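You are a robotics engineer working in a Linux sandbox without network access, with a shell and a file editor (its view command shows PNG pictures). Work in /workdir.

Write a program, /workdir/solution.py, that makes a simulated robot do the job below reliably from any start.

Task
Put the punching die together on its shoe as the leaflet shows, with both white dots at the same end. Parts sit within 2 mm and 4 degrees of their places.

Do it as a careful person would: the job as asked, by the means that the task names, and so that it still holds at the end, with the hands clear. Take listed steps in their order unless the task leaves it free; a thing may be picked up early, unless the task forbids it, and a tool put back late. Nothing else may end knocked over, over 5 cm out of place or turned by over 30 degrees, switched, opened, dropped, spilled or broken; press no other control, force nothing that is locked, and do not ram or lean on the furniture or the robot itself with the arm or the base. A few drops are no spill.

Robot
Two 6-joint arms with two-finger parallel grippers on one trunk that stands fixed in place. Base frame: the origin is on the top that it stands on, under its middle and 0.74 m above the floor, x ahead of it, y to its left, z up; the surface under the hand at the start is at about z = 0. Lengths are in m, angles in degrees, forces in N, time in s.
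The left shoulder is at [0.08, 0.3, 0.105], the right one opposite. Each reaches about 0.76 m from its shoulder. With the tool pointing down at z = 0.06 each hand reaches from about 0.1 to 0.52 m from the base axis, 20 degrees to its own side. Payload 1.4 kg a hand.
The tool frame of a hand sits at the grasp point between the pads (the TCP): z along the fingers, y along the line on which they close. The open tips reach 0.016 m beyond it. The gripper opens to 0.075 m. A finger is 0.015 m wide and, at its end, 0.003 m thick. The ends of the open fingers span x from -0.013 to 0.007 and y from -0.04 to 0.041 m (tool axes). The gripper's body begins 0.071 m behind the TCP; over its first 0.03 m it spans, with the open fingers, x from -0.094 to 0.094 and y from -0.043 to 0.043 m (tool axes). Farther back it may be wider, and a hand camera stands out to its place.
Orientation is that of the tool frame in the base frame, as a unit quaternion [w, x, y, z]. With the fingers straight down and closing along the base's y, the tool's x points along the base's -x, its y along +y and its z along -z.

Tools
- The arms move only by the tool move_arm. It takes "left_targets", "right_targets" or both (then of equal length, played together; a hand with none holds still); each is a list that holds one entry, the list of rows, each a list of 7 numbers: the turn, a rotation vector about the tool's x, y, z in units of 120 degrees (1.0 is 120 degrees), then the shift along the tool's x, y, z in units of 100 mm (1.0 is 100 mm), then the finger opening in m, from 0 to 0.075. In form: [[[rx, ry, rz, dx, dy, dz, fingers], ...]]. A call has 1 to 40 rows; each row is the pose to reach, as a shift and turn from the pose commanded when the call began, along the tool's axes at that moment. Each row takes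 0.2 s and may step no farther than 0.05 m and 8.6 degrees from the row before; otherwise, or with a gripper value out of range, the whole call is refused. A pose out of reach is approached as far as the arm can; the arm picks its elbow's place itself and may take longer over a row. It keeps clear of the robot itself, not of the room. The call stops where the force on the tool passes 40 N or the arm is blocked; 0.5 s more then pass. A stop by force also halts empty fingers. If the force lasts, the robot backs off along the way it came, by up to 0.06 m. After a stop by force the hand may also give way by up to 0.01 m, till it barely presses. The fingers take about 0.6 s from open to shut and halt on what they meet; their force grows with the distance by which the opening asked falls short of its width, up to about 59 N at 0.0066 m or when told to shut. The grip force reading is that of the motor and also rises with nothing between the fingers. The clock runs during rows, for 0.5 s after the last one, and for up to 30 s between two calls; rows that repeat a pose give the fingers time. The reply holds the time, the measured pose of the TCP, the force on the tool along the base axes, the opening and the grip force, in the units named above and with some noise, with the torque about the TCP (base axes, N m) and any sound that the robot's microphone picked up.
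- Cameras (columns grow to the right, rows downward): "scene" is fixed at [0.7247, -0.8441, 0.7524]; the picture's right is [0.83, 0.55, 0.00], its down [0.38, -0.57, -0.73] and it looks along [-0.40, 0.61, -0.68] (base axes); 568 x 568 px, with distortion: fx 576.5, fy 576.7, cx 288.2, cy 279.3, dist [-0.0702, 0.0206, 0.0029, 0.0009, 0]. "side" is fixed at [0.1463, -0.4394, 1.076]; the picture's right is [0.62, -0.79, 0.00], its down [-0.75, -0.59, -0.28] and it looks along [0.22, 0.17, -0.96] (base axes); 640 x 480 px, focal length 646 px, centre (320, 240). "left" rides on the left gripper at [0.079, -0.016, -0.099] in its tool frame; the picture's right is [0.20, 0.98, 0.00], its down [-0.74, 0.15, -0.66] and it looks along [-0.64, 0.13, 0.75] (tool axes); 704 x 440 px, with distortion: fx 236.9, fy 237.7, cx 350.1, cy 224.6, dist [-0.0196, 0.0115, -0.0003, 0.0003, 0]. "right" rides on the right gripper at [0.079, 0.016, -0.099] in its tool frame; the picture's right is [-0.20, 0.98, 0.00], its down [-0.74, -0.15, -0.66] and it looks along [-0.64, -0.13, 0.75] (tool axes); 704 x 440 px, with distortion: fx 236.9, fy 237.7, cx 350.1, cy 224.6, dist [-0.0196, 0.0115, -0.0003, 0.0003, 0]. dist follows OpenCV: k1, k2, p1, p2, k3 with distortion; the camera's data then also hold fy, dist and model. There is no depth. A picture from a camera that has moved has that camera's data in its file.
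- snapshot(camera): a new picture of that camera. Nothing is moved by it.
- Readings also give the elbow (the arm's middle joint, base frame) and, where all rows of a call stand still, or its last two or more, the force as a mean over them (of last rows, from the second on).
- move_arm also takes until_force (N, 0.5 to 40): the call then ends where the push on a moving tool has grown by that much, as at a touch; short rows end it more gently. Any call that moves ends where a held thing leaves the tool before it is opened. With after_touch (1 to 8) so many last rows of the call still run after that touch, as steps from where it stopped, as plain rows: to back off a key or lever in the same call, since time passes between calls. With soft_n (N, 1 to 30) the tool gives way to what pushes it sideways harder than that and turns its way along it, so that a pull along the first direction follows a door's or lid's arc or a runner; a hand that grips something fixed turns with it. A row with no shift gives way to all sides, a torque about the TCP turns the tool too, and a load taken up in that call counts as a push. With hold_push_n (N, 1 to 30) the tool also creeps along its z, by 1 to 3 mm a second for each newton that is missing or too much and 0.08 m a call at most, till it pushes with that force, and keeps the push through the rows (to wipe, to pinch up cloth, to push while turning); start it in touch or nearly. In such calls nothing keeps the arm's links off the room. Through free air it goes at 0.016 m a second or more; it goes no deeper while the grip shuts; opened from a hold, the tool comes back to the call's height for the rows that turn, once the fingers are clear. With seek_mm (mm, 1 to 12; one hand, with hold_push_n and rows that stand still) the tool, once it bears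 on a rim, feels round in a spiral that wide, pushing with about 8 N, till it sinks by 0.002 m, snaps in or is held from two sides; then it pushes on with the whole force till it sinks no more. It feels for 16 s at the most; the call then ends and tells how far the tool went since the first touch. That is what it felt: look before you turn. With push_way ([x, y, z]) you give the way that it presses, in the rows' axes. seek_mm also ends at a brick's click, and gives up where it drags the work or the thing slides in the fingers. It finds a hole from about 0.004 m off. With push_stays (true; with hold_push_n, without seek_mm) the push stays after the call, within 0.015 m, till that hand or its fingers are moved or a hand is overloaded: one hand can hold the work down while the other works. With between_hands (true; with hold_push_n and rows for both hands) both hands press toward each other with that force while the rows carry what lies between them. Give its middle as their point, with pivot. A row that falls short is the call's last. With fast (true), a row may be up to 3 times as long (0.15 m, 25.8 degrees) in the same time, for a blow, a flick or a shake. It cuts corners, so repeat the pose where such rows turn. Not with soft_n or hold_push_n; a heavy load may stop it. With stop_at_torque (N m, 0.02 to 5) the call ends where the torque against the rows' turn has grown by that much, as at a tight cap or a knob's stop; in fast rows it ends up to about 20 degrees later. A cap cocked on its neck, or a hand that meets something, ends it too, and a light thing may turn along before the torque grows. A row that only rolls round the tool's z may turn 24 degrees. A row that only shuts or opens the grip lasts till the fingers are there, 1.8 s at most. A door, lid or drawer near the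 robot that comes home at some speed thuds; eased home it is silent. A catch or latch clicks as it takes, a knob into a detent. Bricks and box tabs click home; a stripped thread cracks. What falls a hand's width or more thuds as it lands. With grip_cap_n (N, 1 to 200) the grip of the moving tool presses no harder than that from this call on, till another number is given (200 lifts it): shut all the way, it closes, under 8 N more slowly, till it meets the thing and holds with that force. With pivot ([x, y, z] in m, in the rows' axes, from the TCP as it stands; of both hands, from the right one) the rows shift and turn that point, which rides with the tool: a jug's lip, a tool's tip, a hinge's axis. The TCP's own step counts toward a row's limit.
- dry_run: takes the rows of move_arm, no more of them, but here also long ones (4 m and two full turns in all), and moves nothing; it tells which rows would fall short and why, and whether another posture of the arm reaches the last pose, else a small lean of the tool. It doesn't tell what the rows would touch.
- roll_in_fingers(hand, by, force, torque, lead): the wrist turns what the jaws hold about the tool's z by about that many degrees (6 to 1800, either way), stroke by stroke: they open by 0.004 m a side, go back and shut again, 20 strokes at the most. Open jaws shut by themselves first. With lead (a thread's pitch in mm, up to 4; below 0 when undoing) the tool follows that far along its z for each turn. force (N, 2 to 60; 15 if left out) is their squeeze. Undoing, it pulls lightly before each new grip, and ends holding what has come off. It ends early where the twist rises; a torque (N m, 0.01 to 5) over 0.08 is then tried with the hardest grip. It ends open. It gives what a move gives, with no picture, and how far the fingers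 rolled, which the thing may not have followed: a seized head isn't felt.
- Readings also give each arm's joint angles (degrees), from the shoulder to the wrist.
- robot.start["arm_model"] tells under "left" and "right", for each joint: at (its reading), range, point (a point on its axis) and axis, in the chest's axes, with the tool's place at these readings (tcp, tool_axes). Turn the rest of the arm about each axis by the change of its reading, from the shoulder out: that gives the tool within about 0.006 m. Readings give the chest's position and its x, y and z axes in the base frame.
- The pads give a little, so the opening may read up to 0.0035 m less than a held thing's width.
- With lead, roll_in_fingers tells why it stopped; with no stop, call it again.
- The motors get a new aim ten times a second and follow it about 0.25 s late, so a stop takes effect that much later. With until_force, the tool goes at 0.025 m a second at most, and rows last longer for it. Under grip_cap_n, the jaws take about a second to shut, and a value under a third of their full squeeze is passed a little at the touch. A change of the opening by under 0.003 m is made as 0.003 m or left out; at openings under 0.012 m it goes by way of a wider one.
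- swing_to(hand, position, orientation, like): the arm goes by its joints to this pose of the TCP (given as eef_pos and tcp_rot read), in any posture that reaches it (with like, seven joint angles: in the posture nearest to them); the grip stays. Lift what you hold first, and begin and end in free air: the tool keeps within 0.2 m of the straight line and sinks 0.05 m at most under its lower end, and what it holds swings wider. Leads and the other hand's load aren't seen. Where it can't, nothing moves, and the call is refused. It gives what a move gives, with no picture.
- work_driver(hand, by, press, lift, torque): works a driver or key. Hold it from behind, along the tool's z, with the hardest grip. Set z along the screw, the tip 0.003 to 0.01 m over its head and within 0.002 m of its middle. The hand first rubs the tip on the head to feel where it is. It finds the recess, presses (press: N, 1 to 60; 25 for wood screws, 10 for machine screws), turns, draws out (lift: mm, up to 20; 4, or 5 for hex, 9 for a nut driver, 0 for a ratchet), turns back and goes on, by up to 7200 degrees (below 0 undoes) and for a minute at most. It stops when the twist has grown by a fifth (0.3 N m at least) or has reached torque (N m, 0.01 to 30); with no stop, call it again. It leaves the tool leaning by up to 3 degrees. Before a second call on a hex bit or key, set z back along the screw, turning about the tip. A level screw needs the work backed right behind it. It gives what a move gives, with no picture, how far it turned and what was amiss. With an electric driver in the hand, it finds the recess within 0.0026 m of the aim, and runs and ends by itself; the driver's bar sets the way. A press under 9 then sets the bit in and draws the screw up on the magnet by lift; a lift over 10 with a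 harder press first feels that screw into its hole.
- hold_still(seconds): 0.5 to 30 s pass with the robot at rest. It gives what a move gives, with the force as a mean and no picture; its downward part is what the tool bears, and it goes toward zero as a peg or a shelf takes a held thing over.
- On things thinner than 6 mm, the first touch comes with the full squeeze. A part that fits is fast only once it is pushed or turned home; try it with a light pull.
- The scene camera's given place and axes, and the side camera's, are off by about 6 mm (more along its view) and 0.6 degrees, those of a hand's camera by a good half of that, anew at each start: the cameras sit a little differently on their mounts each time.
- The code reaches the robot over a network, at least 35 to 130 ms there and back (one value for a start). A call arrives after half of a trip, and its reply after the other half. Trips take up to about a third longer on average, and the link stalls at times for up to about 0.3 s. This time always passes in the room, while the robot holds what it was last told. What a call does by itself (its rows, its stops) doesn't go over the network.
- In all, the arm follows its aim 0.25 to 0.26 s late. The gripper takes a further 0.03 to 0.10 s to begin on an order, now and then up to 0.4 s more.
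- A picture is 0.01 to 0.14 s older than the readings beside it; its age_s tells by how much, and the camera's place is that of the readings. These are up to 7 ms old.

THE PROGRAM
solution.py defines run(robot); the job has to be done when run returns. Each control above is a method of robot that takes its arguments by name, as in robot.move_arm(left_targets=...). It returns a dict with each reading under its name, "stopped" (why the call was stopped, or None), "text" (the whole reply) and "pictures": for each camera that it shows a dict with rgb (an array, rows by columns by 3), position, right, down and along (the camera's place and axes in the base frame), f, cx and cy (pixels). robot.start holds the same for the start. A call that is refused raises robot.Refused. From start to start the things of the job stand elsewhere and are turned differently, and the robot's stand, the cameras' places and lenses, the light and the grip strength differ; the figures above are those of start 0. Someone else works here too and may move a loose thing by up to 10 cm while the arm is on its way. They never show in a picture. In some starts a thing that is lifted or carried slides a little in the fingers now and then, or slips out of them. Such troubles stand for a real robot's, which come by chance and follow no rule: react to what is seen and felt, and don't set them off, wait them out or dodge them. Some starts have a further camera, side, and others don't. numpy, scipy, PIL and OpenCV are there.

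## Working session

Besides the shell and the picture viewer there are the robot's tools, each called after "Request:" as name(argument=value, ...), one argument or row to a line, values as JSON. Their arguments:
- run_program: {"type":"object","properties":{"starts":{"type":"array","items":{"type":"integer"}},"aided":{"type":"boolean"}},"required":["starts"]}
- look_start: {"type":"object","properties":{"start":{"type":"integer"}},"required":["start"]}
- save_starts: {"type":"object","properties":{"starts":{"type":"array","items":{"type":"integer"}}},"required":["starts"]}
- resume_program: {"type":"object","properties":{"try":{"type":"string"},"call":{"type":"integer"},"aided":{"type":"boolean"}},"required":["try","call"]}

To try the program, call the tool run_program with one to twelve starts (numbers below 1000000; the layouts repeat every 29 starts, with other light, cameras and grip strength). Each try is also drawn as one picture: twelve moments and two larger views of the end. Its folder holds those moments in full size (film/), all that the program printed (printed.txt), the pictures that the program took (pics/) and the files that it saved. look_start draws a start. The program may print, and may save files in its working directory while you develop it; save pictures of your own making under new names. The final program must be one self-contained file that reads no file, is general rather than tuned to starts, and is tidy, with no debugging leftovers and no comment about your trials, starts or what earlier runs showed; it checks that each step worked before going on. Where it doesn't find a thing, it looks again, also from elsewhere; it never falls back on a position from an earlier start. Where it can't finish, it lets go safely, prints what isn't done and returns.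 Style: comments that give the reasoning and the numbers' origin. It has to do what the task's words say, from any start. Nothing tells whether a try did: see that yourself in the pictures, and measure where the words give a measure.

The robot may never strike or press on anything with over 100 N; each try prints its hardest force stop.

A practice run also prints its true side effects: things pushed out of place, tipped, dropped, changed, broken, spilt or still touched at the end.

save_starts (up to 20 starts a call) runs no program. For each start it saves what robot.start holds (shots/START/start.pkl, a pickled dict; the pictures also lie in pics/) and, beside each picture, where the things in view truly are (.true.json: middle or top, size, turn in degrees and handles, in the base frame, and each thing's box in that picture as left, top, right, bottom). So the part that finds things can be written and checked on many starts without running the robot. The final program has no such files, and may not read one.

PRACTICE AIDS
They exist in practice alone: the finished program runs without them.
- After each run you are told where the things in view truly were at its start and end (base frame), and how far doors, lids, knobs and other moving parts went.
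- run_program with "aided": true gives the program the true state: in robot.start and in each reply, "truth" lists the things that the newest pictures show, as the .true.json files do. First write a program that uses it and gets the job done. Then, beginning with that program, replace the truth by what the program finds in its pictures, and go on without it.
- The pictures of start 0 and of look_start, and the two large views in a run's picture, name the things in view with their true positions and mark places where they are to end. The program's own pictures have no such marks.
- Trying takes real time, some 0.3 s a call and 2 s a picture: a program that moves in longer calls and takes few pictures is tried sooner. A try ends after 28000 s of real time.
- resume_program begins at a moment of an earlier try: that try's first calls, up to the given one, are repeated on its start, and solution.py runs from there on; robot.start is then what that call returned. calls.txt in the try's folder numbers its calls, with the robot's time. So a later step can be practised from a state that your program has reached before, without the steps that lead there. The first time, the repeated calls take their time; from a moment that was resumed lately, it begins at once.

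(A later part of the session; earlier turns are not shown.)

```bash
cd /workdir && sed -n 1,330p src/80_job.py
```

```text
# ---------------------------------------------------------------------------
# The job.
# ---------------------------------------------------------------------------

# Postures of the right arm from which its camera sees its half of the bench; the turned wrists are for the calibration.
SURVEY = np.array([(0, -20, 110, 80, 0, 0), (65, -15, 82, 81, 0, 0), (80, -19, 95, 83, -30, 75), (45, -19, 95, 83, -30, 75),
                   (5, -19, 95, 83, -30, 75), (10, -19, 95, 83, 30, -75), (50, -19, 95, 83, 30, -75),
                   (35, -15, 82, 81, 0, 0), (5, -15, 82, 81, 0, 0), (-25, -15, 82, 81, 0, 0)]) * DEG
BENCH_LOW, BENCH_HIGH = (-0.1, -0.75), (0.9, 0.75)
PARTS = [step[0] for step in STEPS]
# The edge support of a thing that is where it is thought to be is mostly over CLEAR. Of nothing it is about 0.1,
# and of the same thing in another posture it can be anything in between.
THERE, CLEAR = 0.23, 0.42
SPARE_ROUNDS = 36  # carries and fresh tries beyond one for each part
# Parts that may sit tight in the shoe, and the opening at which both fingertips stand on their tops.
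TAMPING = {SMALL_BUTTON: 11 * MM, LARGE_BUTTON: 17 * MM, PILLAR: 2 * MM}


class Missing(Trouble):
    def __init__(self, thing):
        super().__init__(f"the {thing.kind.name} is not where it was")
        self.thing = thing


def level(pose, z):
    return standing(*pose[:2, 3], yaw_of(pose), z)


def holds(arm, kind):
    """The pads give, so a part reads up to 3.5 mm thinner than it is."""
    return -4.5 < arm.width / MM - GRIPS[kind][0] < 2


def confirm(thing, support):
    """A weak match will do only once the thing has been looked for from other sides and found there again."""
    if support < (THERE if thing.doubted else CLEAR):
        raise Missing(thing)


class Job:
    def __init__(self, robot):
        self.robot = robot
        self.arms = [Arm(robot, hand) for hand in SIDE]
        self.calibration = Calibration(self.arms)
        self.bench = Bench(self.arms)
        self.shoe, self.seats = None, []
        self.arm = self.arms[0]  # the one at work
        self.lost = []  # things that have to be looked for
        self.bumps = 0  # how often an arm was stopped on what should have been a free way
        self.carry = None  # the carry that may be taken up again with what is in the fingers
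        self.way_out = None  # while its fingers are among the parts, the pose to which it can go straight back

    # Seeing

    def snapshot(self, arm):
        return Picture(arm, self.robot.snapshot(camera=arm.hand)["pictures"][arm.hand])

    def look(self):
        """A picture whose pose is tied to all earlier ones by the grain that they share."""
        picture = self.snapshot(self.arm)
        self.calibration.add(picture, 0.02, 5)
        self.calibration.solve((4, 1.5, 0.6, 0.6))
        if self.arm.held:
            self.arm.held.pose = picture.tool @ self.arm.in_hand
        trace("look", self, picture)
        return picture

    def survey(self):
        for arm in self.arms:
            arm.follow([SURVEY[0]])
        for arm in self.arms:
            s, pictures = SIDE[arm.hand], []
            for posture in SURVEY:
                arm.follow([posture * [s, 1, 1, 1, s, s]], rest=3)
                pictures.append(self.snapshot(arm))
                self.calibration.add(pictures[-1], 0.08)
            self.calibration.tips += [(pictures[0],) + tip for tip in fingertip_pixels(pictures)]
        self.calibration.solve((20, 10, 5, 2, 1, 0.6, 0.6, 0.6))
        sweep = Sweep(list(self.calibration.pictures), BENCH_LOW, BENCH_HIGH)
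        for _ in range(2):  # a thing that another one half hides is made out once that other one is known
            self.bench.things += sweep.find(self.unseen(), self.bench.things)
        self.bench.map_clutter(sweep)
        trace("survey", self)

    def unseen(self):
        wanted = collections.Counter([LEAFLET, SHOE, RACK] + PARTS)
        return list((wanted - collections.Counter(thing.kind for thing in self.bench.things)).elements())

    def take_stock(self):
        """Whatever was hidden from the survey is looked for at once, or the arms might knock it over."""
        for kind in self.unseen():
            if kind not in (LEAFLET, RACK):
                tallest = max(self.bench.things, key=lambda thing: (thing.kind is PILLAR, thing.kind.height))
                self.search(kind, tallest.middle[:2], 0.13)
        self.shoe = next(thing for thing in self.bench.things if thing.kind is SHOE)
        self.seats = [Seat(self.shoe, *step) for step in STEPS]

    def views_of(self, spot, height):
        """Pictures of the bench round a spot from both sides, with hand and load kept over that height."""
        arm = self.arm
        base = arm_base(arm.hand)[:2]
        heading, radius = np.arctan2(*(spot - base)[::-1]), np.clip(norm(spot - base) - 0.07, 0.2, 0.52)
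        pictures = []
        for side in (-1, 1):
            turn = heading + side * 0.06 / radius
            place = base + radius * np.array([np.cos(turn), np.sin(turn)])
            tools = [tool_pose([*place, z], heading - side * 15 * DEG, pitch * DEG) for z in (0.12, 0.16, 0.2, 0.25) for pitch in (10, 25, 35)]
            postures = np.array([q for q in arm.joints_at(np.array(tools)) if within_range(q)] + [np.r_[turn, FOLDED[1:]]])
            centres, radii = robot_balls(arm, postures, OPEN, arm.held is not None)
            good = ((centres[..., 2] - radii).min(-1) > height) & (self.bench.room(arm, postures, OPEN, arm.held is not None) > 0.015)
            if good.any():
                self.travel(arm.pose_at(postures[good.argmax()]))
                if not arm.held and arm.opening < OPEN:
                    arm.set_opening(OPEN)
                pictures.append(self.look())
        return pictures

    def lodged_things(self, kind, pictures):
        """Things of that kind which the pictures may show on the way down to an empty seat, each with its score."""
        for seat in self.seats:
            if seat.kind is kind and not seat.thing:
                thing = Thing(kind, seat.pose)
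                views = clear_views(pictures, thing, self.bench.things, 3)
                for picture in views:
                    thing = Thing(kind, self.along_guide(seat, thing, picture)[1])
                    fit = Fit([thing], views, spread_of(0.7, 1, 0 if kind.round else 0.2, 1), self.bench.things, reaches=(2.5, 1.5))
                    thing.pose = fit.move @ thing.pose
                    if seat.has_entered(thing):
                        yield fit.support * (0.8 if fit.support > CLEAR else 0.5), thing

    def search(self, kind, spot, height, ruled_out=()):
        """Looks for a thing round the likeliest spot, and then all over the bench."""
        spots = np.array(list(itertools.product((0.22, 0.45), np.linspace(-0.55, 0.55, 6))))
        spots = [spot] + sorted(spots, key=lambda other: norm(other - spot))
        others = self.bench.things + [thing for thing in self.bench.fixed if thing.kind is not WALL]
        pictures, best, visited = [], (0, None), []
        while spots and best[0] < 1.5 * SURE:
            spot = spots.pop(0)
            visited.append(spot)
            if not self.arm.held:
                self.arm = min(self.arms, key=lambda arm: norm(spot - arm_base(arm.hand)[:2]) - 0.1 * (arm is self.arm))
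            pictures = pictures[-4:] + self.views_of(spot, height)
            reach = 0.2 + kind.radius
            found = [*Sweep(pictures, spot - reach, spot + reach).anyhow(kind, others), *self.lodged_things(kind, pictures)]
            trace("search", kind, spot, found)
            for score, thing in found:
                within_reach = min(norm(thing.middle - arm_base(arm.hand)) for arm in self.arms) < 0.8
                if score > best[0] and within_reach and all(norm(thing.middle - place) > 0.01 for place in ruled_out):
                    best = score, thing
            # A doubtful find is looked at from close by before the search goes on.
            if best[0] > 0.75 * SURE and norm(np.array(visited) - best[1].middle[:2]).min() > 0.04:
                spots.insert(0, best[1].middle[:2])
        if best[0] < SURE:
            raise Hopeless(f"the {kind.name} cannot be found")
        self.bench.things.append(best[1])
        return best[1]

    def find_again(self, thing):
        """Finds a thing that has been moved or has fallen. What has been fitted to the shoe moves with it."""
        group = self.assembly if thing is self.shoe else [thing]
        self.bench.things = [other for other in self.bench.things if other not in group]
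        height = max(part.kind.height + part.pose[2, 3] for part in group) if thing is self.shoe else thing.kind.height
        found = self.search(thing.kind, thing.middle[:2], height + 0.03, [thing.middle] * (thing.doubted > 2))
        thing.doubted = thing.doubted + 1 if norm(found.middle - thing.middle) < 0.01 else 0
        move = found.pose @ inverse(thing.pose)
        self.bench.things[-1:] = group
        for part in group:
            part.pose = move @ part.pose
        for seat in self.seats:
            if seat.kind is thing.kind and seat.is_filled_by(thing):
                seat.thing = thing

    @property
    def assembly(self):
        return [self.shoe] + [seat.thing for seat in self.seats if seat.thing]

    def loose(self, kind):
        return [thing for thing in self.bench.things if thing.kind is kind and thing not in self.assembly]

    @staticmethod
    def correct(picture, error):
        arm = picture.arm
        picture.pose, arm.local = error @ picture.pose, error @ arm.local
        if arm.held:
            arm.held.pose = error @ arm.held.pose

    def measure_loose(self, thing, picture):
        """What seems to lift a thing is the camera's error, which is larger in a view too flat to show the grain."""
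        spread = spread_of(4, 0.7 if picture.own.any() else 3, 3 * thing.directed)
        fit = Fit([thing], [picture], spread, self.bench.things, thing.ground, search=14)
        trace("fit", "loose", thing, fit)
        confirm(thing, fit.support)
        error = shift(-fit.x[5] * UP)
        thing.pose = error @ fit.move @ thing.pose
        self.correct(picture, error)

    def measure_assembly(self, picture, search=0):
        """The shoe lies flat on the bench, so what seems to lift or tilt it is the camera's error as well."""
        things = self.assembly
        fit = Fit(things, [picture], spread_of(3 if search else 1, 0.5, 1, 0.12), self.bench.things, search=search)
        trace("fit", "assembly", self.shoe, fit)
        if fit.support < THERE:
            raise Missing(self.shoe)
        shoe = level(fit.move @ self.shoe.pose, 0)
        self.correct(picture, shoe @ inverse(fit.move @ self.shoe.pose))
        move = shoe @ inverse(self.shoe.pose)
        for thing in things:
            thing.pose = move @ thing.pose

    def measure_held(self, picture):
        """The pads fix a part across the jaws; it can only slide and swing between them.

        Steel mirrors what is round it, so some of its edges are faint and a wrong pose may fit a few
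        points better. A slide, and more so a swing, has to win by more points than that.
        """
        arm, thing, tool = picture.arm, picture.arm.held, picture.tool
        others = [other for other in self.bench.things if other is not thing]
        anchor = standing(*apply(tool, PAD)[:2], np.arctan2(-tool[0, 1], tool[1, 1]), apply(tool, PAD)[2])
        sight = unit((apply(inverse(anchor), apply(thing.pose, thing.kind.height * UP))
                     - apply(inverse(anchor), picture.eye)) * [1, 0, 1])
        slides = (np.arange(-40, 41, 2.5)[:, None, None] * sight
                  + np.arange(-40, 41, 0.5)[:, None] * np.cross(sight, [0, 1, 0])).reshape(-1, 3) * MM
        near = norm(slides) < 10 * MM
        far = (abs(slides[:, 0]) < 10 * MM) & (slides[:, 2] < 0) & (slides[:, 2] > -over_fingertips(thing.kind))
        yaw, tried = 0 if thing.kind.round else 0.7 * DEG, []
        for margin, which, swings in ((0, None, None), (4, near, [0]), (6, far & ~near, [0]), (17, near, range(-14, 15))):
            pose, slack = thing.pose, 2 * MM if swings else 0.5 * MM
            if swings and which.any():
                moves = anchor @ shift(slides[which, None]) @ spin(1, np.array(swings) * DEG) @ inverse(anchor)
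                pose = best_move(thing, moves.reshape(-1, 4, 4), picture, others)
            fit = Fit([Thing(thing.kind, pose)], [picture], [0.3 * DEG, 0.5 * DEG, yaw, slack, 0.2 * MM, slack], others, anchor, reaches=(2.5, 1.5))
            tried.append((fit.evidence - margin, fit.move @ pose, fit))
        best = max(tried, key=lambda one: one[0])
        trace("inhand", thing, anchor, tried, best)
        thing.pose, arm.in_hand = best[1], inverse(tool) @ best[1]

    def guide_of(self, seat, kind):
        """The seat of the fitted part that has this entrance, if that part has any play on the shoe."""
        return next((other for other in self.seats if other.kind is kind and kind is not PILLAR and other.thing), None)

    def measure_all(self, seat, guide, search=0):
        picture = self.look()
        self.measure_held(picture)
        self.measure_assembly(picture, search)
        owner = self.guide_of(seat, guide)
        if owner:
            fit = Fit([owner.thing], [picture], spread_of(0.4, 0.1, 0 if guide.round else 0.2), self.bench.things, reaches=(2.5, 1.5))
            trace("fit", "guide", owner.thing, fit)
            if guide.round and fit.support < THERE and fit.count > 30:
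                raise Missing(owner.thing)
            owner.thing.pose = fit.move @ owner.thing.pose

    def in_line(self, seat, guide, height):
        """The part's pose with its foot at that height, in line with the part that guides it."""
        owner = self.guide_of(seat, guide)
        pose = shift((height - seat.floor) * UP) @ seat.pose
        return level(owner.thing.pose @ inverse(owner.pose) @ pose if owner else pose, height)

    def along_guide(self, seat, thing, picture):
        """The edge support and the pose of the best fit between the seat and its entrance."""
        spread = spread_of(0.6 if thing.kind in PUNCHES else 0.3, 3, 0 if thing.kind.round else 0.2, 0.5)
        poses = [self.in_line(seat, seat.guide, z) for z in np.arange(seat.floor, seat.entry + 4 * MM, 4 * MM)]
        best = best_fit(thing, poses[:1], picture, spread, self.bench.things)
        return best if best[0] > 1.4 * CLEAR else best_fit(thing, poses, picture, spread, self.bench.things)

    def measure_seated(self, seat, thing):
        """Finds the part at its seat or over it. Springs and punches stand loose, so they are checked on as well."""
        picture = self.look()
        self.measure_assembly(picture)
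        support, pose = self.along_guide(seat, thing, picture)
        trace("note", "proud", round((pose[2, 3] - seat.floor) / MM, 1), "lean", round(lean_of(pose) / DEG, 1), "support", round(support, 2))
        confirm(thing, support * seat.has_entered(Thing(thing.kind, pose)))
        thing.pose = pose
        for other in self.assembly:
            if other.kind.round and other.pose[2, 3] > 30 * MM and not other.doubted and thing.kind is not TOP_PLATE:
                fit = Fit([other], [picture], spread_of(0.7, 0.5, 0, 1), self.bench.things, reaches=(2.5, 1.5))
                trace("fit", "earlier", other, fit)
                if fit.count > 30 and fit.support < THERE:
                    self.lost.append(other)

    # Moving

    def park(self, arm):
        if abs(arm.q - arm.parked).max() > 4 * DEG:
            arm.follow(self.bench.way_to(arm, arm.parked))

    def travel(self, tool):
        for other in self.arms:
            if other is not self.arm:
                self.park(other)
        goal = self.arm.reach(tool)
        way = self.bench.way_to(self.arm, goal)
        try:
            self.arm.follow(way, rest=4)
        except Trouble as error:
            if "left the tool" not in str(error):
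                self.bumps += 1
                if self.bumps > 3:
                    raise Hopeless(f"the arms keep meeting something that they cannot see ({error})") from error
            raise
        trace("travel", self.arm, goal)

    def back_out(self, step=0.008):
        if self.way_out is not None:
            self.arm.glide(self.way_out, step)
            self.way_out = None

    def hover_over(self, thing, carry, opening):
        self.arm = carry.arm
        self.arm.opening = opening
        self.travel(hovering(thing.pose @ carry.taken, thing.kind))
        self.measure_loose(thing, self.look())
        self.way_out = hovering(thing.pose @ carry.taken, thing.kind)

    def reach_for(self, thing, grasp):
        """From the way out, brings the open fingers down round a thing."""
        arm, tool = self.arm, thing.pose @ grasp
        away = (self.way_out - tool)[:3, 3]
        arm.come_down(shift(0.7 * away) @ tool, 0.3 * away[2])
        arm.glide(shift(unit(away) * 5 * MM) @ tool, 0.008)
        arm.glide(tool, 0.003, free=False)

    def close_on(self, thing, grasp):
        self.reach_for(thing, grasp)
        self.arm.set_opening(0)
        trace("note", f"width {self.arm.width / MM:.1f} of {GRIPS[thing.kind][0]:.1f}")
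        if not holds(self.arm, thing.kind):
            raise Missing(thing)

    def take(self, thing, carry):
```

```bash
cd /workdir && sed -n 331,620p src/80_job.py
```

```text
        arm, kind = carry.arm, thing.kind
        self.hover_over(thing, carry, GRIPS[kind][0] * MM + TAKE_ROOM)
        self.close_on(thing, carry.taken)
        picture = self.look()
        thing.doubted = 1  # the fingers have felt it, so a weak match will do
        self.measure_loose(thing, picture)
        if kind is PILLAR:
            self.way_out = shift(OUT_OF_RACK * UP) @ thing.pose @ carry.taken
        thing.pose, thing.doubted = thing.pose @ carry.taken @ inverse(carry.left), 0
        arm.held, arm.in_hand, self.carry = thing, inverse(picture.tool) @ thing.pose, carry
        trace("held", arm, carry)
        self.back_out(0.006)

    def drag(self, thing, drag):
        arm, planned = drag.arm, thing.pose
        self.hover_over(thing, drag, drag.opening)
        self.reach_for(thing, drag.taken)
        if thing.kind.round:
            # A stretched arm places its fingers poorly, and a hard pinch beside the middle would shoot the part away.
            thing.doubted = max(thing.doubted, 1)
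            self.measure_loose(thing, self.look())
            arm.glide(thing.pose @ drag.taken, 0.002, free=False)
            arm.set_opening(0, squeeze=15)
        else:
            # Leaning fingers would climb a plate's edge, so they are kept down on the bench.
            arm.glide(shift(-3 * MM * UP) @ thing.pose @ drag.taken, 0.002, free=False)
            arm.press(PAD, 6)
            arm.set_opening(0)
        trace("note", f"width {arm.width / MM:.1f} of {GRIPS[thing.kind][0]:.1f}")
        trace("look", self, self.snapshot(arm))
        self.lost.append(thing)  # it may turn in so loose a grasp
        if arm.width / MM > GRIPS[thing.kind][0] - 8:
            tools = drag.moves @ planned @ drag.taken
            arm.follow(arm.reach(tools), 0.01, free=False)
            thing.pose, self.way_out = drag.moves[-1] @ planned, hovering(tools[-1], thing.kind)
        arm.set_opening(drag.opening)
        self.back_out()

    def let_go(self):
        arm, kind = self.arm, self.arm.held.kind
        arm.held = self.carry = None
        arm.set_opening(GRIPS[kind][0] * MM + RELEASE_ROOM)
        self.back_out()

    def lower(self, pose, step):
        """Lowers the held thing toward a pose; gives how far the readings stay over it."""
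        self.arm.glide(pose @ inverse(self.arm.in_hand), step, free=False)
        return self.arm.held.pose[2, 3] - pose[2, 3]

    def set_down(self, spot):
        arm, thing = self.arm, self.arm.held
        hover = hovering(spot @ inverse(arm.in_hand), thing.kind)
        self.travel(hover)
        self.measure_held(self.look())
        self.way_out = hover
        arm.come_down(shift(5 * MM * UP) @ spot @ inverse(arm.in_hand))
        self.lower(shift(-2 * MM * UP) @ spot, 1.5 * MM)
        arm.relax()
        thing.pose = level(thing.pose, 0)
        self.let_go()

    def push_in(self, pose, depth):
        """Lowers the held part from over an entrance; gives the offset at which it met it, its depth and its sidestep.

        A blocked wrist gives way sideways, which would swing a punch between the pads. So a punch goes by
        short steps, and no farther once it is off its way by more than the 2 mm of a free move.
        """
        thing, misses = self.arm.held, []
        for z in np.linspace(1.5 * MM, depth, 5 if thing.kind in PUNCHES else 2):
            self.lower(shift(-z * UP) @ pose, 0.7 * MM)
            misses.append((thing.pose - pose)[:3, 3] + z * UP)
            if thing.kind in PUNCHES and norm(misses[-1]) > 2.6 * MM:
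                break
        return misses[0][:2], z - misses[-1][2], norm((misses[-1] - misses[0])[:2])

    def find_way_in(self, seat, entry, guide):
        """Tries the held part at an entrance; gives whether it went in.

        The wrist is too soft to slide a part that bears on a rim, so each try begins over it. A blocked
        try rules out the offsets within the chamfer's width of it, and the likeliest one left is next.
        """
        arm, thing = self.arm, self.arm.held
        narrow = guide is not seat.guide  # a punch's hole in the stripper plate
        chamfer = (0.65 if narrow else 1) * MM
        offsets = np.moveaxis(np.indices((55, 55)) - 27, 0, -1) * 0.15 * chamfer
        # Pictures tell only half as much along the line of sight as across it.
        sight = unit((arm.pose[:3, :3] @ (PAD - arm.mount[:3, 3]))[:2])
        unlikely = (norm(offsets) / (0.5 * MM)) ** 2 - 0.75 * (offsets @ sight / (0.5 * MM)) ** 2
        belief = np.exp(-unlikely / 2) + 0.05 * np.exp(-unlikely / 12)
        for attempt in range(4 if narrow else 12):
            offset = offsets.reshape(-1, 2)[cv2.GaussianBlur(belief, (0, 0), 5).argmax()]
            arm.come_down(shift(*offset) @ self.in_line(seat, guide, entry + 5 * MM) @ inverse(arm.in_hand))
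            self.measure_all(seat, guide)
            target = shift(*offset) @ self.in_line(seat, guide, entry)
            for _ in range(3):
                arm.come_down(shift(3.5 * MM * UP) @ target @ inverse(arm.in_hand))
                if norm((thing.pose - target)[:2, 3]) < 1.1 * MM:
                    break
            miss, depth, sidestep = self.push_in(target, min(7 * MM, entry - seat.floor + 1.5 * MM))
            trace("note", "try", attempt, "offset", offset / MM, "tried", (offset + miss) / MM, "deep", round(depth / MM, 1), "aside", round(sidestep / MM, 1))
            # Against a rim the readings still sink by 2 mm as the links bend; in doubt, a picture tells.
            if depth > 5 * MM and thing.kind.round:
                return True
            if thing.kind not in PUNCHES:
                self.measure_all(seat, guide)
                trace("note", "depth", (entry - apply(thing.pose, seat.feet)[:, 2]) / MM, "off", (apply(thing.pose, seat.feet) - apply(self.in_line(seat, guide, entry), seat.feet))[:, :2].ravel() / MM)
                if self.is_through(seat, entry):
                    return True
            if narrow and sidestep > 2 * MM:
                break
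            belief *= 1 - 0.9 * np.exp(-(norm(offsets - offset - miss) / chamfer) ** 4)
        return False

    def is_through(self, seat, entry):
        """Whether the held part's foot is past an entrance's chamfer, or nearly half way down a shallow recess."""
        return apply(self.arm.held.pose, seat.feet)[:, 2].max() < entry - min(1.8 * MM, 0.4 * (entry - seat.floor))

    def slide(self, seat, guide, height):
        """Lowers the held part along its guides; gives whether it got to that height without binding."""
        start = self.arm.held.pose[2, 3]
        heights = np.linspace(start, min(height, start), 2 + int(max(start - height, 0) / 0.015))[1:]
        return all(self.lower(self.in_line(seat, guide, z), 3 * MM) < 5 * MM for z in heights)

    def insert(self, seat, drop):
        """Brings the held part through the entrances that are still ahead of it and down to its seat, and lets go."""
        arm, thing = self.arm, self.arm.held
        for entry, guide in seat.entrances:
            first = guide is seat.guide
            if not first and thing.pose[2, 3] > entry + 12 * MM and not self.slide(seat, seat.guide, entry + 11 * MM):
                raise Trouble(f"the {thing.kind.name} binds")
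            if (not first or not self.is_through(seat, entry - MM)) and not self.find_way_in(seat, entry, guide):
                if first:
                    raise Trouble(f"the {thing.kind.name} does not go in")
                # A punch stands safely in its spring, so it can be let go and taken afresh.
                self.lower(self.in_line(seat, guide, entry + MM), MM)
                return self.let_go()
        tight = thing.kind in TAMPING and (thing.kind is not PILLAR or not self.slide(seat, guide, seat.floor - 1.5 * MM))
        if tight:
            arm.press_home(arm.in_hand[:3, 3], seat.floor)
        else:
            for _ in range(3):
                if self.slide(seat, guide, seat.floor + drop - 1.5 * MM):
                    break
                self.lower(self.in_line(seat, guide, thing.pose[2, 3] + 5 * MM), 2 * MM)
                self.measure_all(seat, guide)
            arm.relax()
        self.let_go()

    def tamp(self, seat, thing, carry):
        """Presses on a part that stands proud with the fingertips' lower corners."""
        arm = self.arm
        tool = level(thing.pose, 0) @ carry.left
        corner = max(FINGER[[0, 2]] * [1, 0, 1], key=lambda point: -apply(tool, point)[2])
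        tool = shift(apply(thing.pose, thing.kind.height * UP) - apply(tool, corner)) @ tool
        arm.set_opening(TAMPING[thing.kind])
        arm.come_down(shift(4 * MM * UP) @ tool)
        arm.glide(shift(-3 * MM * UP) @ tool, 0.002, free=False)
        arm.press_home(corner, seat.floor + thing.kind.height)
        arm.glide(shift(15 * MM * UP) @ tool, 0.006)
        arm.set_opening(GRIPS[thing.kind][0] * MM + TAKE_ROOM)

    def fit(self, seat, carry):
        arm, thing = self.arm, self.arm.held
        self.travel(level(seat.pose, seat.hover) @ inverse(arm.in_hand))
        self.measure_all(seat, seat.guide, 12)
        self.way_out = self.in_line(seat, seat.guide, seat.hover) @ inverse(arm.in_hand)
        self.insert(seat, carry.drop)
        self.is_home(seat, thing)

    def is_home(self, seat, thing):
        self.measure_seated(seat, thing)
        if seat.is_filled_by(thing):
            seat.thing, thing.doubted = thing, 0
            if seat.floor < 30 * MM:  # the shoe itself locates it, better than a picture does
                thing.pose = seat.pose
        return seat.thing is thing

    def help_down(self, seat, thing):
        """A part that has stopped short of its seat is pressed down, or taken and fitted again."""
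        carry = self.bench.fitting(thing, seat)[0]
        arm = self.arm = carry.arm
        arm.opening = GRIPS[thing.kind][0] * MM + RELEASE_ROOM
        over = self.in_line(seat, seat.guide, max(seat.hover, thing.pose[2, 3] + over_fingertips(thing.kind) + 10 * MM)) @ carry.left
        self.travel(over)
        if self.is_home(seat, thing):
            return
        seat.helped += 1
        if seat.helped > 6:
            raise Hopeless(f"the {thing.kind.name} stays {(thing.pose[2, 3] - seat.floor) / MM:.0f} mm over its seat")
        self.way_out = over
        if thing.kind in TAMPING and thing.pose[2, 3] < seat.entry - 2.5 * MM:
            self.tamp(seat, thing, carry)
            self.back_out()
        else:
            self.close_on(thing, carry.left)
            arm.held, arm.in_hand, self.carry = thing, inverse(arm.pose) @ thing.pose, carry
            self.measure_all(seat, seat.guide)
            self.insert(seat, carry.drop)
        self.is_home(seat, thing)

    def fill(self, seat):
        """One carry toward filling the seat, or another one for the same kind of part."""
        if self.arm.held:
            # After a mishap a part is put down and taken afresh, unless it was the shoe that had been moved.
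            carry, self.carry = self.carry, None
            if carry and carry.spot is None and self.arm.held.kind is seat.kind and self.bench.still_fits(carry, seat):
                return self.fit(seat, carry)
            return self.set_down(self.bench.spot_for(self.arm))
        things = self.loose(seat.kind)
        for thing, other in itertools.product(things, self.seats):
            if other.kind is thing.kind and not other.thing and other.has_entered(thing):
                return self.help_down(other, thing)
        carry, thing = self.bench.choose(things, seat)
        trace("plan", seat, thing, carry)
        if not np.isfinite(carry.cost):
            raise Hopeless(f"there is no way to bring the {thing.kind.name} to its place")
        if isinstance(carry, Drag):
            return self.drag(thing, carry)
        self.take(thing, carry)
        return self.fit(seat, carry) if carry.spot is None else self.set_down(carry.spot)

    def recover(self, trouble):
        """Gets the hand clear, and notes what has to be looked for."""
        arm = self.arm
        if not isinstance(trouble, Missing):
            self.carry = None
        elif trouble.thing not in self.lost:
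            self.lost.append(trouble.thing)
        if arm.held:
            arm.set_opening(0)
            if not holds(arm, arm.held.kind):
                self.lost.append(arm.held)
                arm.held = None
        if not arm.held and arm.opening == 0:
            arm.set_opening(arm.width + TAKE_ROOM)
        self.back_out()

    def work(self):
        trouble = None
        for _ in range(len(STEPS) + SPARE_ROUNDS):
            try:
                if trouble:
                    self.recover(trouble)
                    trouble = None
                if not self.bench.things:
                    self.survey()
                if not self.seats:
                    self.take_stock()
                for seat in self.seats:
                    if seat.thing in self.lost:
                        seat.thing = None
                while self.lost:
                    self.find_again(self.lost[-1])
                    self.lost.pop()
                seat = next((seat for seat in self.seats if not seat.thing), None)
                if seat is None:
                    return
                trace("checkpoint", self)
                self.fill(seat)
            except Trouble as error:
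                trace("trouble", self, error)
                trouble = error
        raise Hopeless(f"too much went wrong; last of all, {trouble}")

    def leave(self):
        """Puts down what is still held and takes both hands away."""
        for _ in range(4):
            try:
                self.recover(None)
                if self.arm.held:
                    self.set_down(self.bench.spot_for(self.arm))
                for arm in self.arms:
                    self.park(arm)
                return
            except (Trouble, Hopeless) as error:
                print("While leaving:", error)


def run(robot):
    job = Job(robot)
    try:
        job.work()
    except Hopeless as reason:
        print(f"Not done: {reason}.")
        print("Still to be fitted:", ", ".join(seat.kind.name for seat in job.seats if not seat.thing) or "all parts")
    finally:
        job.leave()
```

```bash
cd /workdir && cat dev/hook.py && cat go.sh build.py dev/ed.py && cat dev/lk2.py dev/lk3.py dev/store.py
```

```text
import sys,os,time,json,traceback;sys.path.insert(0,'/workdir/dev')
import store
np.set_printoptions(precision=2,suppress=True,linewidth=200)
class Spy:
    def __init__(s,r): s.r,s.n,s.start,s.Refused,s.last,s.truth=r,0,r.start,r.Refused,r.start,None
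    def __getattr__(s,k):
        def f(**a):
            out=getattr(s.r,k)(**a);s.n+=1
            if 'truth' in out: s.truth=out['truth']
            if k=='snapshot' and 'SURVEY' not in SEEN: [SEEN.setdefault((t['name'],tuple(t['centre']),t['tilt']),1) for t in s.truth or []]
            if k!='snapshot': s.last=out
            if out.get('stopped'): say('STOPPED',out['stopped'],'|',out['text'][:300])
            return out
        return f
def say(*a): print(SPY.n,*a,file=LOG,flush=True)
def fm(v,u=1,p=1): return '['+' '.join('%.*f'%(p,x/u) for x in np.ravel(v))+']'
STEERS=[]
SEEN={}
def show_truth():
    for t in SPY.truth or []:
        k=(t['name'],tuple(t['centre']),t['tilt'])
        if k not in SEEN:
            if SEEN.get('started'): say('   truth',t['name'],t['centre'],t['yaw'],'tilt',t['tilt'],t['foot_top_z'])
            SEEN[k]=1
    if SPY.truth: SEEN['started']=1
def trace(what,*a):
    if what in('steer','down'):
        arm,pose,free=a;point=arm.in_hand[:3,3] if arm.held else PAD;e=apply(arm.pose,point)-apply(pose,point);h=unit(apply(pose,point)[:2]-arm_base(arm.hand)[:2])
        say(' down ' if what=='down' else ' glide' if free else ' push ','z%.1f'%(apply(pose,point)[2]/MM),'rtz',fm([e[:2]@h,e[1]*h[0]-e[0]*h[1],e[2]],MM),'turn',fm(untwist(arm.pose@inverse(pose))[:3],DEG),'eq',fm(arm.q-arm.goal,DEG,1),'Fz %.0f'%SPY.last[arm.hand+'_wrist_force'][2])
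        STEERS.append((what,arm.hand,arm.goal.copy(),arm.q.copy(),arm.aim.copy(),arm.way.copy(),free,arm.held and arm.held.kind.name,SPY.n))
    elif what=='travel':
        arm,goal=a;say(' travel',arm.hand,fm(goal,DEG,0),'err',fm((arm.pose-arm.pose_at(goal))[:3,3],MM),'bias',fm(arm.bias,DEG))
        STEERS.append((what,arm.hand,arm.goal.copy(),arm.q.copy(),arm.aim.copy(),arm.way.copy(),True,arm.held and arm.held.kind.name,SPY.n))
    elif what=='press':
        arm,point,force=a;say(' press %d'%force,'z%.1f'%((apply(arm.pose,point)[2]+force*FLEX)/MM),'F',fm(SPY.last.get(arm.hand+'_mean force',SPY.last[arm.hand+'_wrist_force']),1,0),'lag',fm(arm.aim-arm.q-arm.bias,DEG))
    elif what=='trouble':
        job,e=a;say('TROUBLE',e,'| width %.1f'%(job.arm.width/MM),'tool',fm(job.arm.pose[:3,3],MM,0))
        trace('look',job,job.snapshot(job.arm));show_truth()
    elif what=='survey':
        SEEN['SURVEY']=SEEN['started']=1;job=a[0];say('SURVEY',len(job.bench.things),'missing',[k.name for k in set(PARTS+[SHOE,RACK,LEAFLET]) if sum(t.kind is k for t in job.bench.things)<max(1,PARTS.count(k))],'errors',*[fm(x.errors[:6],DEG) for x in job.arms])
    elif what=='look':
        job,p=a;C=job.calibration;n=len(C.pictures)-1
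        say(' look','grain',len(getattr(p,'grain',[])),'links',sum(len(l) for l in C.links if n in l[0,:2]),'own',fm(p.own[:3],DEG,2),fm(p.own[3:],MM))
        keep=job.calibration;job.calibration=None;sw=job.bench.sweep;job.bench.sweep=None;tc=job.bench.__dict__.pop('to_clutter',None)
        store.dump((job,p,SPY.truth),'look%03d.pkl'%SPY.n,globals(),SPY);job.calibration=keep;job.bench.sweep=sw;job.bench.to_clutter=tc
    elif what=='fit':
        w,t,f=a;say('  fit',w,t.kind.name,'sup %.2f n %d'%(f.support,f.count),'x',fm(f.x[:3],DEG),fm(f.x[3:6],MM),'%.2f'%f.x[6],'doubt',fm(f.doubt[:3],DEG,2),fm(f.doubt[3:6],MM,2))
    elif what=='inhand':
        t,an,tried,best=a;i=[x is best for x in tried].index(True);d=untwist(inverse(an)@best[1]@inverse(t.pose)@an)
        say('  note slid' if i else '  inhand',i,t.kind.name,fm(d[:3],DEG),fm(d[3:],MM),'ev',fm([x[0] for x in tried],1,0),'sup %.2f n %d'%(best[2].support,best[2].count))
    elif what=='held':
        arm,c=a;d=untwist(inverse(c.left)@inverse(arm.in_hand));say('  held off (tool axes)',fm(d[:3],DEG),fm(d[3:],MM))
    elif what=='search':
        k,spot,found=a;say('  note search',k.name,fm(spot,1,2),*['%.2f%s%s'%(s,'L' if t.fallen else 'U',fm(t.middle,MM,0)) for s,t in sorted(found,key=lambda x:-x[0])[:3]],'t %.0f'%(time.time()-T0))
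    elif what=='plan' and isinstance(a[2],Drag):
        seat,t,c=a
        if c.arm: T=t.pose@c.taken;say('PLAN relay drag',t.kind.name,fm(t.middle[:2],1,3),c.arm.hand,'cost %.1f pitch %.0f roll %.0f skew %.0f'%(c.cost,np.arccos(-T[2,2])/DEG,np.arcsin(T[2,1])/DEG,np.arcsin(c.taken[0,1])/DEG*(not t.kind.round)),fm((c.moves[-1]@t.pose-t.pose)[:2,3],MM,0),'turn %.0f'%(untwist(c.moves[-1])[2]/DEG)) if c.moves is not None else 0
    elif what=='plan':
        seat,t,c=a;say('PLAN',t.kind.name,round(seat.x/MM),'at',fm(t.pose[:2,3],1,3),c.arm.hand,'cost %.1f'%c.cost,'pitch %.0f'%(PITCHES[c.index[1]]/DEG),'drop %.0f'%(c.drop/MM),'' if c.spot is None else 'relay '+fm(c.spot[:2,3],1,2),'t %.0f'%(time.time()-T0))
    elif what=='checkpoint':
        store.dump(a[0],'cp%03d.pkl'%SPY.n,globals(),SPY);say('CHECKPOINT')
        show_truth()
        if sum(s.thing is not None for s in a[0].seats)>=CFG.get('until',99): raise KeyboardInterrupt
    else: say(' ',what,*a)
def run(robot):
    global SPY,LOG,T0,CFG
    SPY=Spy(robot);LOG=open('trace.txt','w');T0=time.time();CFG=json.load(open('/workdir/dev/cfg.json'))
    try:
        if robot.start.get('time_s',1)>0:
            job=store.load(CFG['resume'],globals(),SPY);SPY.n=int(CFG['resume'][-7:-4])
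            SEEN['SURVEY']=1;job.__dict__.setdefault('lost',[]);old=job.seats;job.seats=[Seat(job.shoe,*s) for s in STEPS]
            for s,o in zip(job.seats,old): s.thing=o.thing
            for t in job.bench.things: t.__dict__.setdefault('doubted',0)
        else: job=Job(SPY)
        if CFG.get('test'): globals()[CFG['test']](job)
        else: job.work();job.leave()
    except KeyboardInterrupt: pass
    except Hopeless as e: print('Not done:',e);say('TROUBLE hopeless',e);job.leave()
    except Exception: print(traceback.format_exc()[-400:]);say(traceback.format_exc())
    import pickle;pickle.dump(STEERS,open('steers.pkl','wb'))
    print('calls',SPY.n,'real',round(time.time()-T0))
#!/bin/sh
# usage: go.sh [run dir name] [call] [until]  -> writes dev/cfg.json and builds with the dev hook
cd /workdir
printf '{"truth":%s,"resume":"/workdir/runs/%s/cp%03d.pkl","until":%s,"test":"%s"}\n' "${TRUTH:-0}" "$1" "${2:-0}" "${3:-99}" "$TEST" > dev/cfg.json
python3 build.py dev/hook.py $EXTRA
import glob,sys,re
# usage: build.py [extra dev file ...]; concatenates src/*.py (+ dev hooks) into solution.py. Without hooks the trace(...) lines are stripped.
code=''.join(open(f).read() for f in sorted(glob.glob('/workdir/src/*.py'))).rstrip()+'\n'
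open('/workdir/dev/S.py','w').write(code+'\ndef trace(*a): pass\n')
if len(sys.argv)==1: code=re.sub(r'(?m)^ *trace\(.*\n','',code)
open('/workdir/solution.py','w').write(code+''.join('\n\n'+open(f).read() for f in sys.argv[1:]))
compile(open('/workdir/solution.py').read(),'solution.py','exec')
def sub(f,a,b):
    f='/workdir/'+f;s=open(f).read();assert s.count(a)==1,(f,s.count(a),a);open(f,'w').write(s.replace(a,b))
def between(f,a,b,new):
    f='/workdir/'+f;s=open(f).read();assert s.count(a)==1,(f,s.count(a),a);i=s.index(a);j=s.index(b,i+1) if b else len(s);open(f,'w').write(s[:i]+new+s[j:])
from lk import *
# usage: lk2.py RUN:n RUN:n .. [plain] [big]
a=[x.split(':') for x in sys.argv[1:] if ':' in x];h=(150,130) if 'big' in sys.argv else (110,95);z=1.5 if 'big' in sys.argv else 2
ims=[draw(*get(r if '_' in r else glob.glob('/workdir/runs/*_start'+r)[-1].split('/')[-1],int(n))[:2],zoom=z,half=h,edges='plain' not in sys.argv) for r,n in a]
k=3
if len(ims)>k: ims+=[ims[0]*0]*(-len(ims)%k)
cv2.imwrite('/workdir/v/a.png',np.vstack([np.hstack(ims[i:i+k]) for i in range(0,len(ims),k)])[...,::-1])
from lk import *
# zoom on the top of the held thing
ims=[]
for r,n in [x.split(':') for x in sys.argv[1:] if ':' in x]:
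    job,p,_=get(glob.glob('/workdir/runs/*_start'+r)[-1].split('/')[-1],int(n));t=p.arm.held
    ims.append(np.vstack([draw(job,p,zoom=3,half=(36,34),edges='plain' not in sys.argv,centre=apply(t.pose,z*UP)) for z in (t.kind.height-.005,0.005)]))
cv2.imwrite('/workdir/v/a.png',np.hstack(ims)[...,::-1])
import pickle,os,numpy as np
def dump(obj,path,G,robot):
    names={id(v):k for k,v in G.items() if isinstance(v,G['Kind']) or (isinstance(v,type) and v.__module__==G['Kind'].__module__)}
    class P(pickle.Pickler):
        def persistent_id(s,o):
            if o is robot: return ('robot',)
            if id(o) in names: return ('g',names[id(o)])
            if isinstance(o,np.ndarray) and o.dtype==np.uint8 and o.shape==(440,704,3):
                if id(o) not in SAVED:
                    f=os.path.abspath('rgb%03d.npy'%len(SAVED));np.save(f,o);SAVED[id(o)]=(f,o)
                return ('rgb',SAVED[id(o)][0])
            if isinstance(o,np.ndarray) and o.dtype==np.float32 and o.shape[:2]==(440,704): return ('none',)
            if isinstance(o,np.ndarray) and o.dtype==np.float32 and o.ndim==2 and o.shape[1]==128:
                if id(o) not in SAVED:
                    f=os.path.abspath('mark%03d.npy'%len(SAVED));np.save(f,o);SAVED[id(o)]=(f,o)
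                return ('rgb',SAVED[id(o)][0])
    with open(path,'wb') as f: P(f).dump(obj)
SAVED={};LOADED={}
def load(path,G,robot=None):
    class U(pickle.Unpickler):
        def persistent_load(s,p):
            if p[0]=='robot': return robot
            if p[0]=='g': return G[p[1]]
            if p[0]=='none': return None
            if p[1] not in LOADED:
                o=LOADED[p[1]]=np.load(p[1]);SAVED[id(o)]=(p[1],o)
            return LOADED[p[1]]
    with open(path,'rb') as f: return U(f).load()
```

```bash
cd /workdir && cat dev/hs.py dev/hs2.py; cat dev/sum.sh dev/tr.sh; cat dev/tries.py dev/tries2.py; ls runs | tail -12; ls runs/024_start324 | head -20; du -sh runs
```

```text
from lk import *
import held,collections
def dataset(runs,skip={'021_start294':128,'021_start291':169}):
    out=[]
    for run in runs:
        last=None
        for n in held.looks(run):
            if n>skip.get(run,1e9): break
            job,p,tr=get(run,n);t=p.arm.held
            if not t or not tr: last=None;continue
            r=held.true_pose(job,tr,t);first=last is not t.kind;last=t.kind
            if r is None or norm(r[0]-t.pose[:3,3]-[0,0,t.kind.height/2])>.02: continue
            out.append((run,n,first,job,p,tr,t))
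    return out
def axes(p,t):
    mid=apply(t.pose,[0,0,t.kind.height/2]);y=p.tool[:3,1];los=mid-p.eye;los=unit(los-y*(los@y));return np.array([los,np.cross(y,los),y])
if __name__=='__main__':
    R=collections.defaultdict(list)
    for run,n,first,job,p,tr,t in dataset(['021_start29%d'%i for i in (1,2,3,4)]):
        try: job.measure_assembly(p,12)
        except Trouble: continue
        c,_=held.true_pose(job,tr,t);A=axes(p,t);tool=p.tool
        anchor=standing(*apply(tool,PAD)[:2],np.arctan2(-tool[0,1],tool[1,1]),apply(tool,PAD)[2])
        f=Fit([t],[p],[.3*DEG,.5*DEG,0 if t.kind.round else .7*DEG,3*MM,.2*MM,3*MM],job.bench.things,anchor,reaches=(4,2.5,1.5))
        mid=[0,0,t.kind.height/2]
        R[t.kind.name].append(np.r_[A@(apply(t.pose,mid)-c)/MM,A@(apply(f.move@t.pose,mid)-c)/MM,f.support,f.doubt[3]/MM,f.x[6],first])
    for k,v in R.items():
        v=np.array(v);ok=abs(v[:,:3]).max(1)<3.5;v=v[ok];f=v[:,-1]>0
        print(k[:12].ljust(12),len(v),'grasp',v[f,:3].mean(0).round(1),v[f,:3].std(0).round(1),'fit',v[:,3:6].mean(0).round(1),v[:,3:6].std(0).round(1),v[:,6:9].mean(0).round(2))
from hs import *
import time
rng=np.random.default_rng(int(sys.argv[1]) if len(sys.argv)>1 else 0)
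R=collections.defaultdict(list);G=collections.defaultdict(list)
def tr_(w,*a):
    global TR
    if w=='inhand': TR=a[2]
S.trace=tr_
t0=time.time();cnt=0
for run,n,first,job,p,tr,t in dataset(['021_start29%d'%i for i in (1,2,3,4)])[::int(os.environ.get('SKIP',2))] if (os:=__import__('os')) else 0:
    tool=p.tool;anchor=standing(*apply(tool,PAD)[:2],np.arctan2(-tool[0,1],tool[1,1]),apply(tool,PAD)[2])
    p0=t.pose.copy();job.measure_held(p);ref=t.pose.copy();ev=[x[2].evidence for x in TR];G[t.kind.name].append((ev[1]-ev[0],ev[2]-max(ev[:2])))
    if max(TR,key=lambda x:x[0]) is not TR[0]: print('moved',run[-3:],n,t.kind.name,(untwist(inverse(anchor)@ref@inverse(p0)@anchor)/np.repeat([DEG,MM],3)).round(1),np.round(ev))
    for mode in (0,1):
        a=rng.uniform(0,2*np.pi);r=rng.uniform(2,8)*MM;sw=mode*rng.choice([-1,1])*rng.uniform(3,10)*DEG
        t.pose=anchor@shift(r*np.cos(a),0,r*np.sin(a))@spin(1,sw)@inverse(anchor)@ref
        job.measure_held(p);cnt+=1
        R[t.kind.name,mode].append((norm((t.pose-ref)[:2,3])/MM,norm(untwist(inverse(ref)@t.pose)[:2])/DEG))
print('s each',(time.time()-t0)/cnt/1.5)
for k in G:
    a,b=np.array(R[k,0]),np.array(R[k,1]);g=np.array(G[k])
    print(k[:12].ljust(12),len(g),'false gain',g.max(0).round(0),'slide med/max',np.median(a,0).round(1),a.max(0).round(1),'bad',(a[:,0]>1.5).sum(),'| swing',np.median(b,0).round(1),b.max(0).round(1),'bad',(b[:,0]>1.5).sum())
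#!/bin/sh
# short view of a trace: the notable lines only ($2: more patterns)
grep -E "PLAN.*relay|note (slid|search|try [1-9]|try 0.*deep [0-4]\..*aside [2-9]|proud (-?[1-9]|.*lean [1-9]|.*support 0\.[0-3]))|STOPPED|SURVEY.*missing \[.[a-z]|Error|TROUBLE|truth.*tilt [1-9][0-9]$2" /workdir/runs/$1/trace.txt | sed 's/doubt.*//; s/\(\.[0-9][0-9]\)[0-9][0-9][0-9]*/\1/g; s/  */ /g; s/ note//' | cut -c1-140 | head -${N:-25}
#!/bin/sh
# usage: tr.sh START FROM TO  (compact trace)
awk -v a=$2 -v b=$3 '$1>=a && $1<=b' $(ls -d /workdir/runs/*_start$1 | tail -1)/trace.txt | grep -v " look \|fit assembly\|CHECKP${4:+\|$4}" | sed 's/doubt.*//; s/  */ /g; s/turn.*Fz/Fz/; s/lag.*//; s/ bias.*//; s/ note//; s/x \[-*0.0 -*0.0 -*0.0\]//; s/\(\.[0-9][0-9]\)[0-9][0-9]*/\1/g' | cut -c1-130
import sys,glob,re,collections,numpy as np
R=collections.defaultdict(list)
for pre in sys.argv[1:]:
  for f in sorted(glob.glob('/workdir/runs/%s*/trace.txt'%pre)):
    kind=None;seq=[];out=[];pitch=0
    for l in open(f):
        m=re.search(r'PLAN (\w+ ?[a-z]*) -?\d+ at.*pitch (-?\d+)',l)
        if m: kind=m[1];pitch=m[2];out.append('| %s p%s:'%(kind.replace(' ','')[:9],pitch))
        m=re.search(r'try (\d+) ',l)
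        if m:
            if m[1]=='0': out.append('1')
            else: out[-1]=str(int(m[1])+1)
        m=re.search(r' press (\d\d) ',l)
        if m and kind=='pillar' and out[-1][0]!='P': out.append('P')
        if 'TROUBLE' in l: out.append('T')
    print(f.split('/')[-2][-3:],' '.join(out).replace(': ',':').replace('button','b').replace('small','s').replace('large','l').replace('| ','|'))
from lk import *
import re,collections,os
R=collections.defaultdict(list)
for pre in sys.argv[1:]:
  for f in sorted(glob.glob('/workdir/runs/%s*/trace.txt'%pre)):
    run=f.split('/')[-2];L=open(f).read().split('\n');last=None;seq=[];S_=[]
    for l in L:
        w=l.split()
        if len(w)>1 and w[1]=='look' and os.path.exists('/workdir/runs/%s/look%03d.pkl'%(run,int(w[0]))): last=int(w[0])
        m=re.search(r'try (\d+) offset \[(.*?)\] tried \[(.*?)\] deep (\S+)',l)
        if m:
            if m[1]=='0':
                job,p,_=get(run,last);t=p.arm.held;a=p.arm
                sight=unit((a.pose[:3,:3]@(PAD-a.mount[:3,3]))[:2]);B=np.array([sight,[-sight[1],sight[0]]])
                key=t.kind.name+(' 2' if t.kind in PUNCHES and t.pose[2,3]<.06 else '');seq=[];R[key].append((run[-3:],seq))
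            seq.append((B@np.array(m[3].split(),float),float(m[4]),B@np.array(m[2].split(),float)))
for k in R:
    if ' 2' in k:
        for r,seq in R[k]: print(k,r,*['(%.1f %.1f)%s'%(*x,'OK' if d>5 else '') for x,d,o in seq])
for k in R:
    m=np.array([x-o for r,seq in R[k] for x,d,o in seq if len(seq)<8]);print(k.ljust(15),len(m),'miss',m.mean(0).round(2),m.std(0).round(2),'last of retries',np.round([seq[-1][0] for r,seq in R[k] if 1<len(seq)<8],1).tolist())
023_start305
023_start306
024_start324
024_start326
024_start330
024_start332
024_start333
024_start334
024_start339
024_start340
024_start341
024_start344
calls.txt
cp044.pkl
cp079.pkl
cp117.pkl
cp140.pkl
cp181.pkl
film
film.png
look046.pkl
look051.pkl
look054.pkl
look056.pkl
look079.pkl
look081.pkl
look086.pkl
look089.pkl
look091.pkl
look096.pkl
look117.pkl
look119.pkl
5.8G	runs
```

View /workdir/start0/pics/000_scene.png

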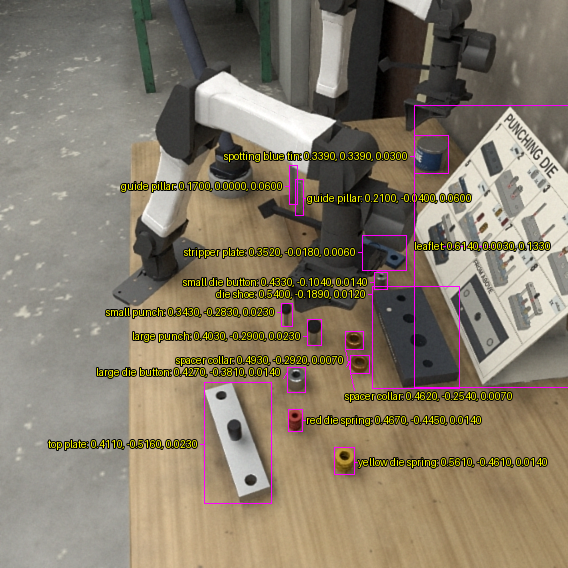

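```bash
cd /workdir && cp -r src src_v4 && cat dev/lk.py dev/held.py && cd dev && python3 lk2.py 324:150 333:135 334:166 326:175 339:148 330:150 big 2>&1 | tail -3; for s in 324 326 330 332 333 334 339 340 341 344; do echo $s $(grep -E "(inhand|slid|fit loose).*pillar" ../runs/024_start$s/trace.txt | awk '{print $1}' | tr '\n' ' '); done
```

```text
import sys,glob;sys.path[:0]=['/workdir','/workdir/dev']
import S,store
from S import *
np.set_printoptions(precision=2,suppress=True,linewidth=200)
def get(run,n): return store.load('/workdir/runs/%s/look%03d.pkl'%(run,n),vars(S))
def draw(job,p,zoom=3,half=(110,80),centre=None,edges=True):
    c=p.project(apply(p.tool,PAD+[0,0,.015]) if centre is None else centre);x0,y0=np.clip((c-half).astype(int),0,[704-2*half[0],440-2*half[1]])
    im=cv2.resize(p.rgb[y0:y0+2*half[1],x0:x0+2*half[0]],None,fx=zoom,fy=zoom,interpolation=cv2.INTER_CUBIC)
    im=(255*(im/255.)**.75).astype(np.uint8)
    for t in job.bench.things if edges else []:
        if t.kind is LEAFLET: continue
        pts,_=visible_edges(t,p,job.bench.things)
        for u,v in (p.project(pts[::2])-[x0,y0]+.5)*zoom-.5: cv2.circle(im,(int(u*8),int(v*8)),6,(0,255,0) if t is not p.arm.held else (255,0,255),-1,cv2.LINE_AA,3)
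    return im[::-1,::-1]
if __name__=='__main__':
    a=[x for x in sys.argv[2:] if x.isdigit()];z=2 if len(a)>2 else 3;h=(110,80)
    if 'wide' in sys.argv: z,h=1,(352,220)
    ims=[draw(*get(sys.argv[1],int(n))[:2],zoom=z,half=h,edges='plain' not in sys.argv) for n in a]
    k=3 if z==2 else 2
    if len(ims)>k: ims+=[ims[0]*0]*(-len(ims)%k)
    cv2.imwrite('/workdir/v/a.png',np.vstack([np.hstack(ims[i:i+k]) for i in range(0,len(ims),k)])[...,::-1])
from lk import *
import os,re
from sv import KINDS
def looks(run): return sorted(int(f[-7:-4]) for f in glob.glob('/workdir/runs/%s/look*.pkl'%run))
def true_pose(job,tr,thing):
    sh=[t for t in tr if t['name']=='die shoe'];c=[t for t in tr if KINDS.get(t['name']) is thing.kind]
    if not sh or not c: return None
    off=np.r_[job.shoe.pose[:2,3]-sh[0]['centre'][:2],0];mid=apply(thing.pose,[0,0,thing.kind.height/2])
    t=min(c,key=lambda t:norm(np.array(t['centre'])+off-mid));return np.array(t['centre'])+off,t['tilt']
if __name__=='__main__':
  for run in sys.argv[1:]:
    last=None;o=''
    for n in looks(run):
        job,p,tr=get(run,n);t=p.arm.held
        if not t or not tr: last=None;continue
        r=true_pose(job,tr,t)
        if r is None: continue
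        if t.kind is not last: o+='\n'+t.kind.name[:12].ljust(12)
        last=t.kind;e=(r[0]-apply(t.pose,[0,0,t.kind.height/2]))/MM;h=unit(p.tool[:2,1]);o+=' %d(%.0f %.0f %.0f|%d)'%(n,e[0]*h[1]-e[1]*h[0],e[:2]@h,e[2],r[1])
    print(run,o.replace('-0 ','0 ').replace('-0|','0|'))
    with open(path,'rb') as f: return U(f).load()
         ~~~~^^^^^^^^^^^
FileNotFoundError: [Errno 2] No such file or directory: '/workdir/runs/024_start330/look150.pkl'
324 119 124 127 129 142 147 150 152 156
326 123 128 131 133 146 151 155 157 163 165 169 171 175 177 181 183 187 189 193 195 199 230 264
330 232 237 240 242 246 248 252 254 266 271 274 276
332 143 148 151 153 166 171 175 177
333 127 132 135 137 200 205
334 122 127 130 132 138 140 152 157 160 162 166 168
339 118 123 126 128 140 145 148 150 154 156 160 162 166 168 172 174 178 180 184 186 226 231 235 237 243 278 283 287 289 293 295 299 301 305 307 311 313 317 319 324 326 330 332 336 338 342 344 348 350 354 356 360 365 374 379 382 384
340 123 128 131 133 145 150 153 155 160 162 167 169 173 175 180 182
341 124 129 132 134 159 164 167 169 174 176
344 157 162 165 167 181 186 189 191
```

```bash
cd /workdir/dev && python3 lk2.py 324:150 333:135 334:166 326:175 339:148 332:171 big 2>&1 | tail -3
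```

```text
(no output)
```

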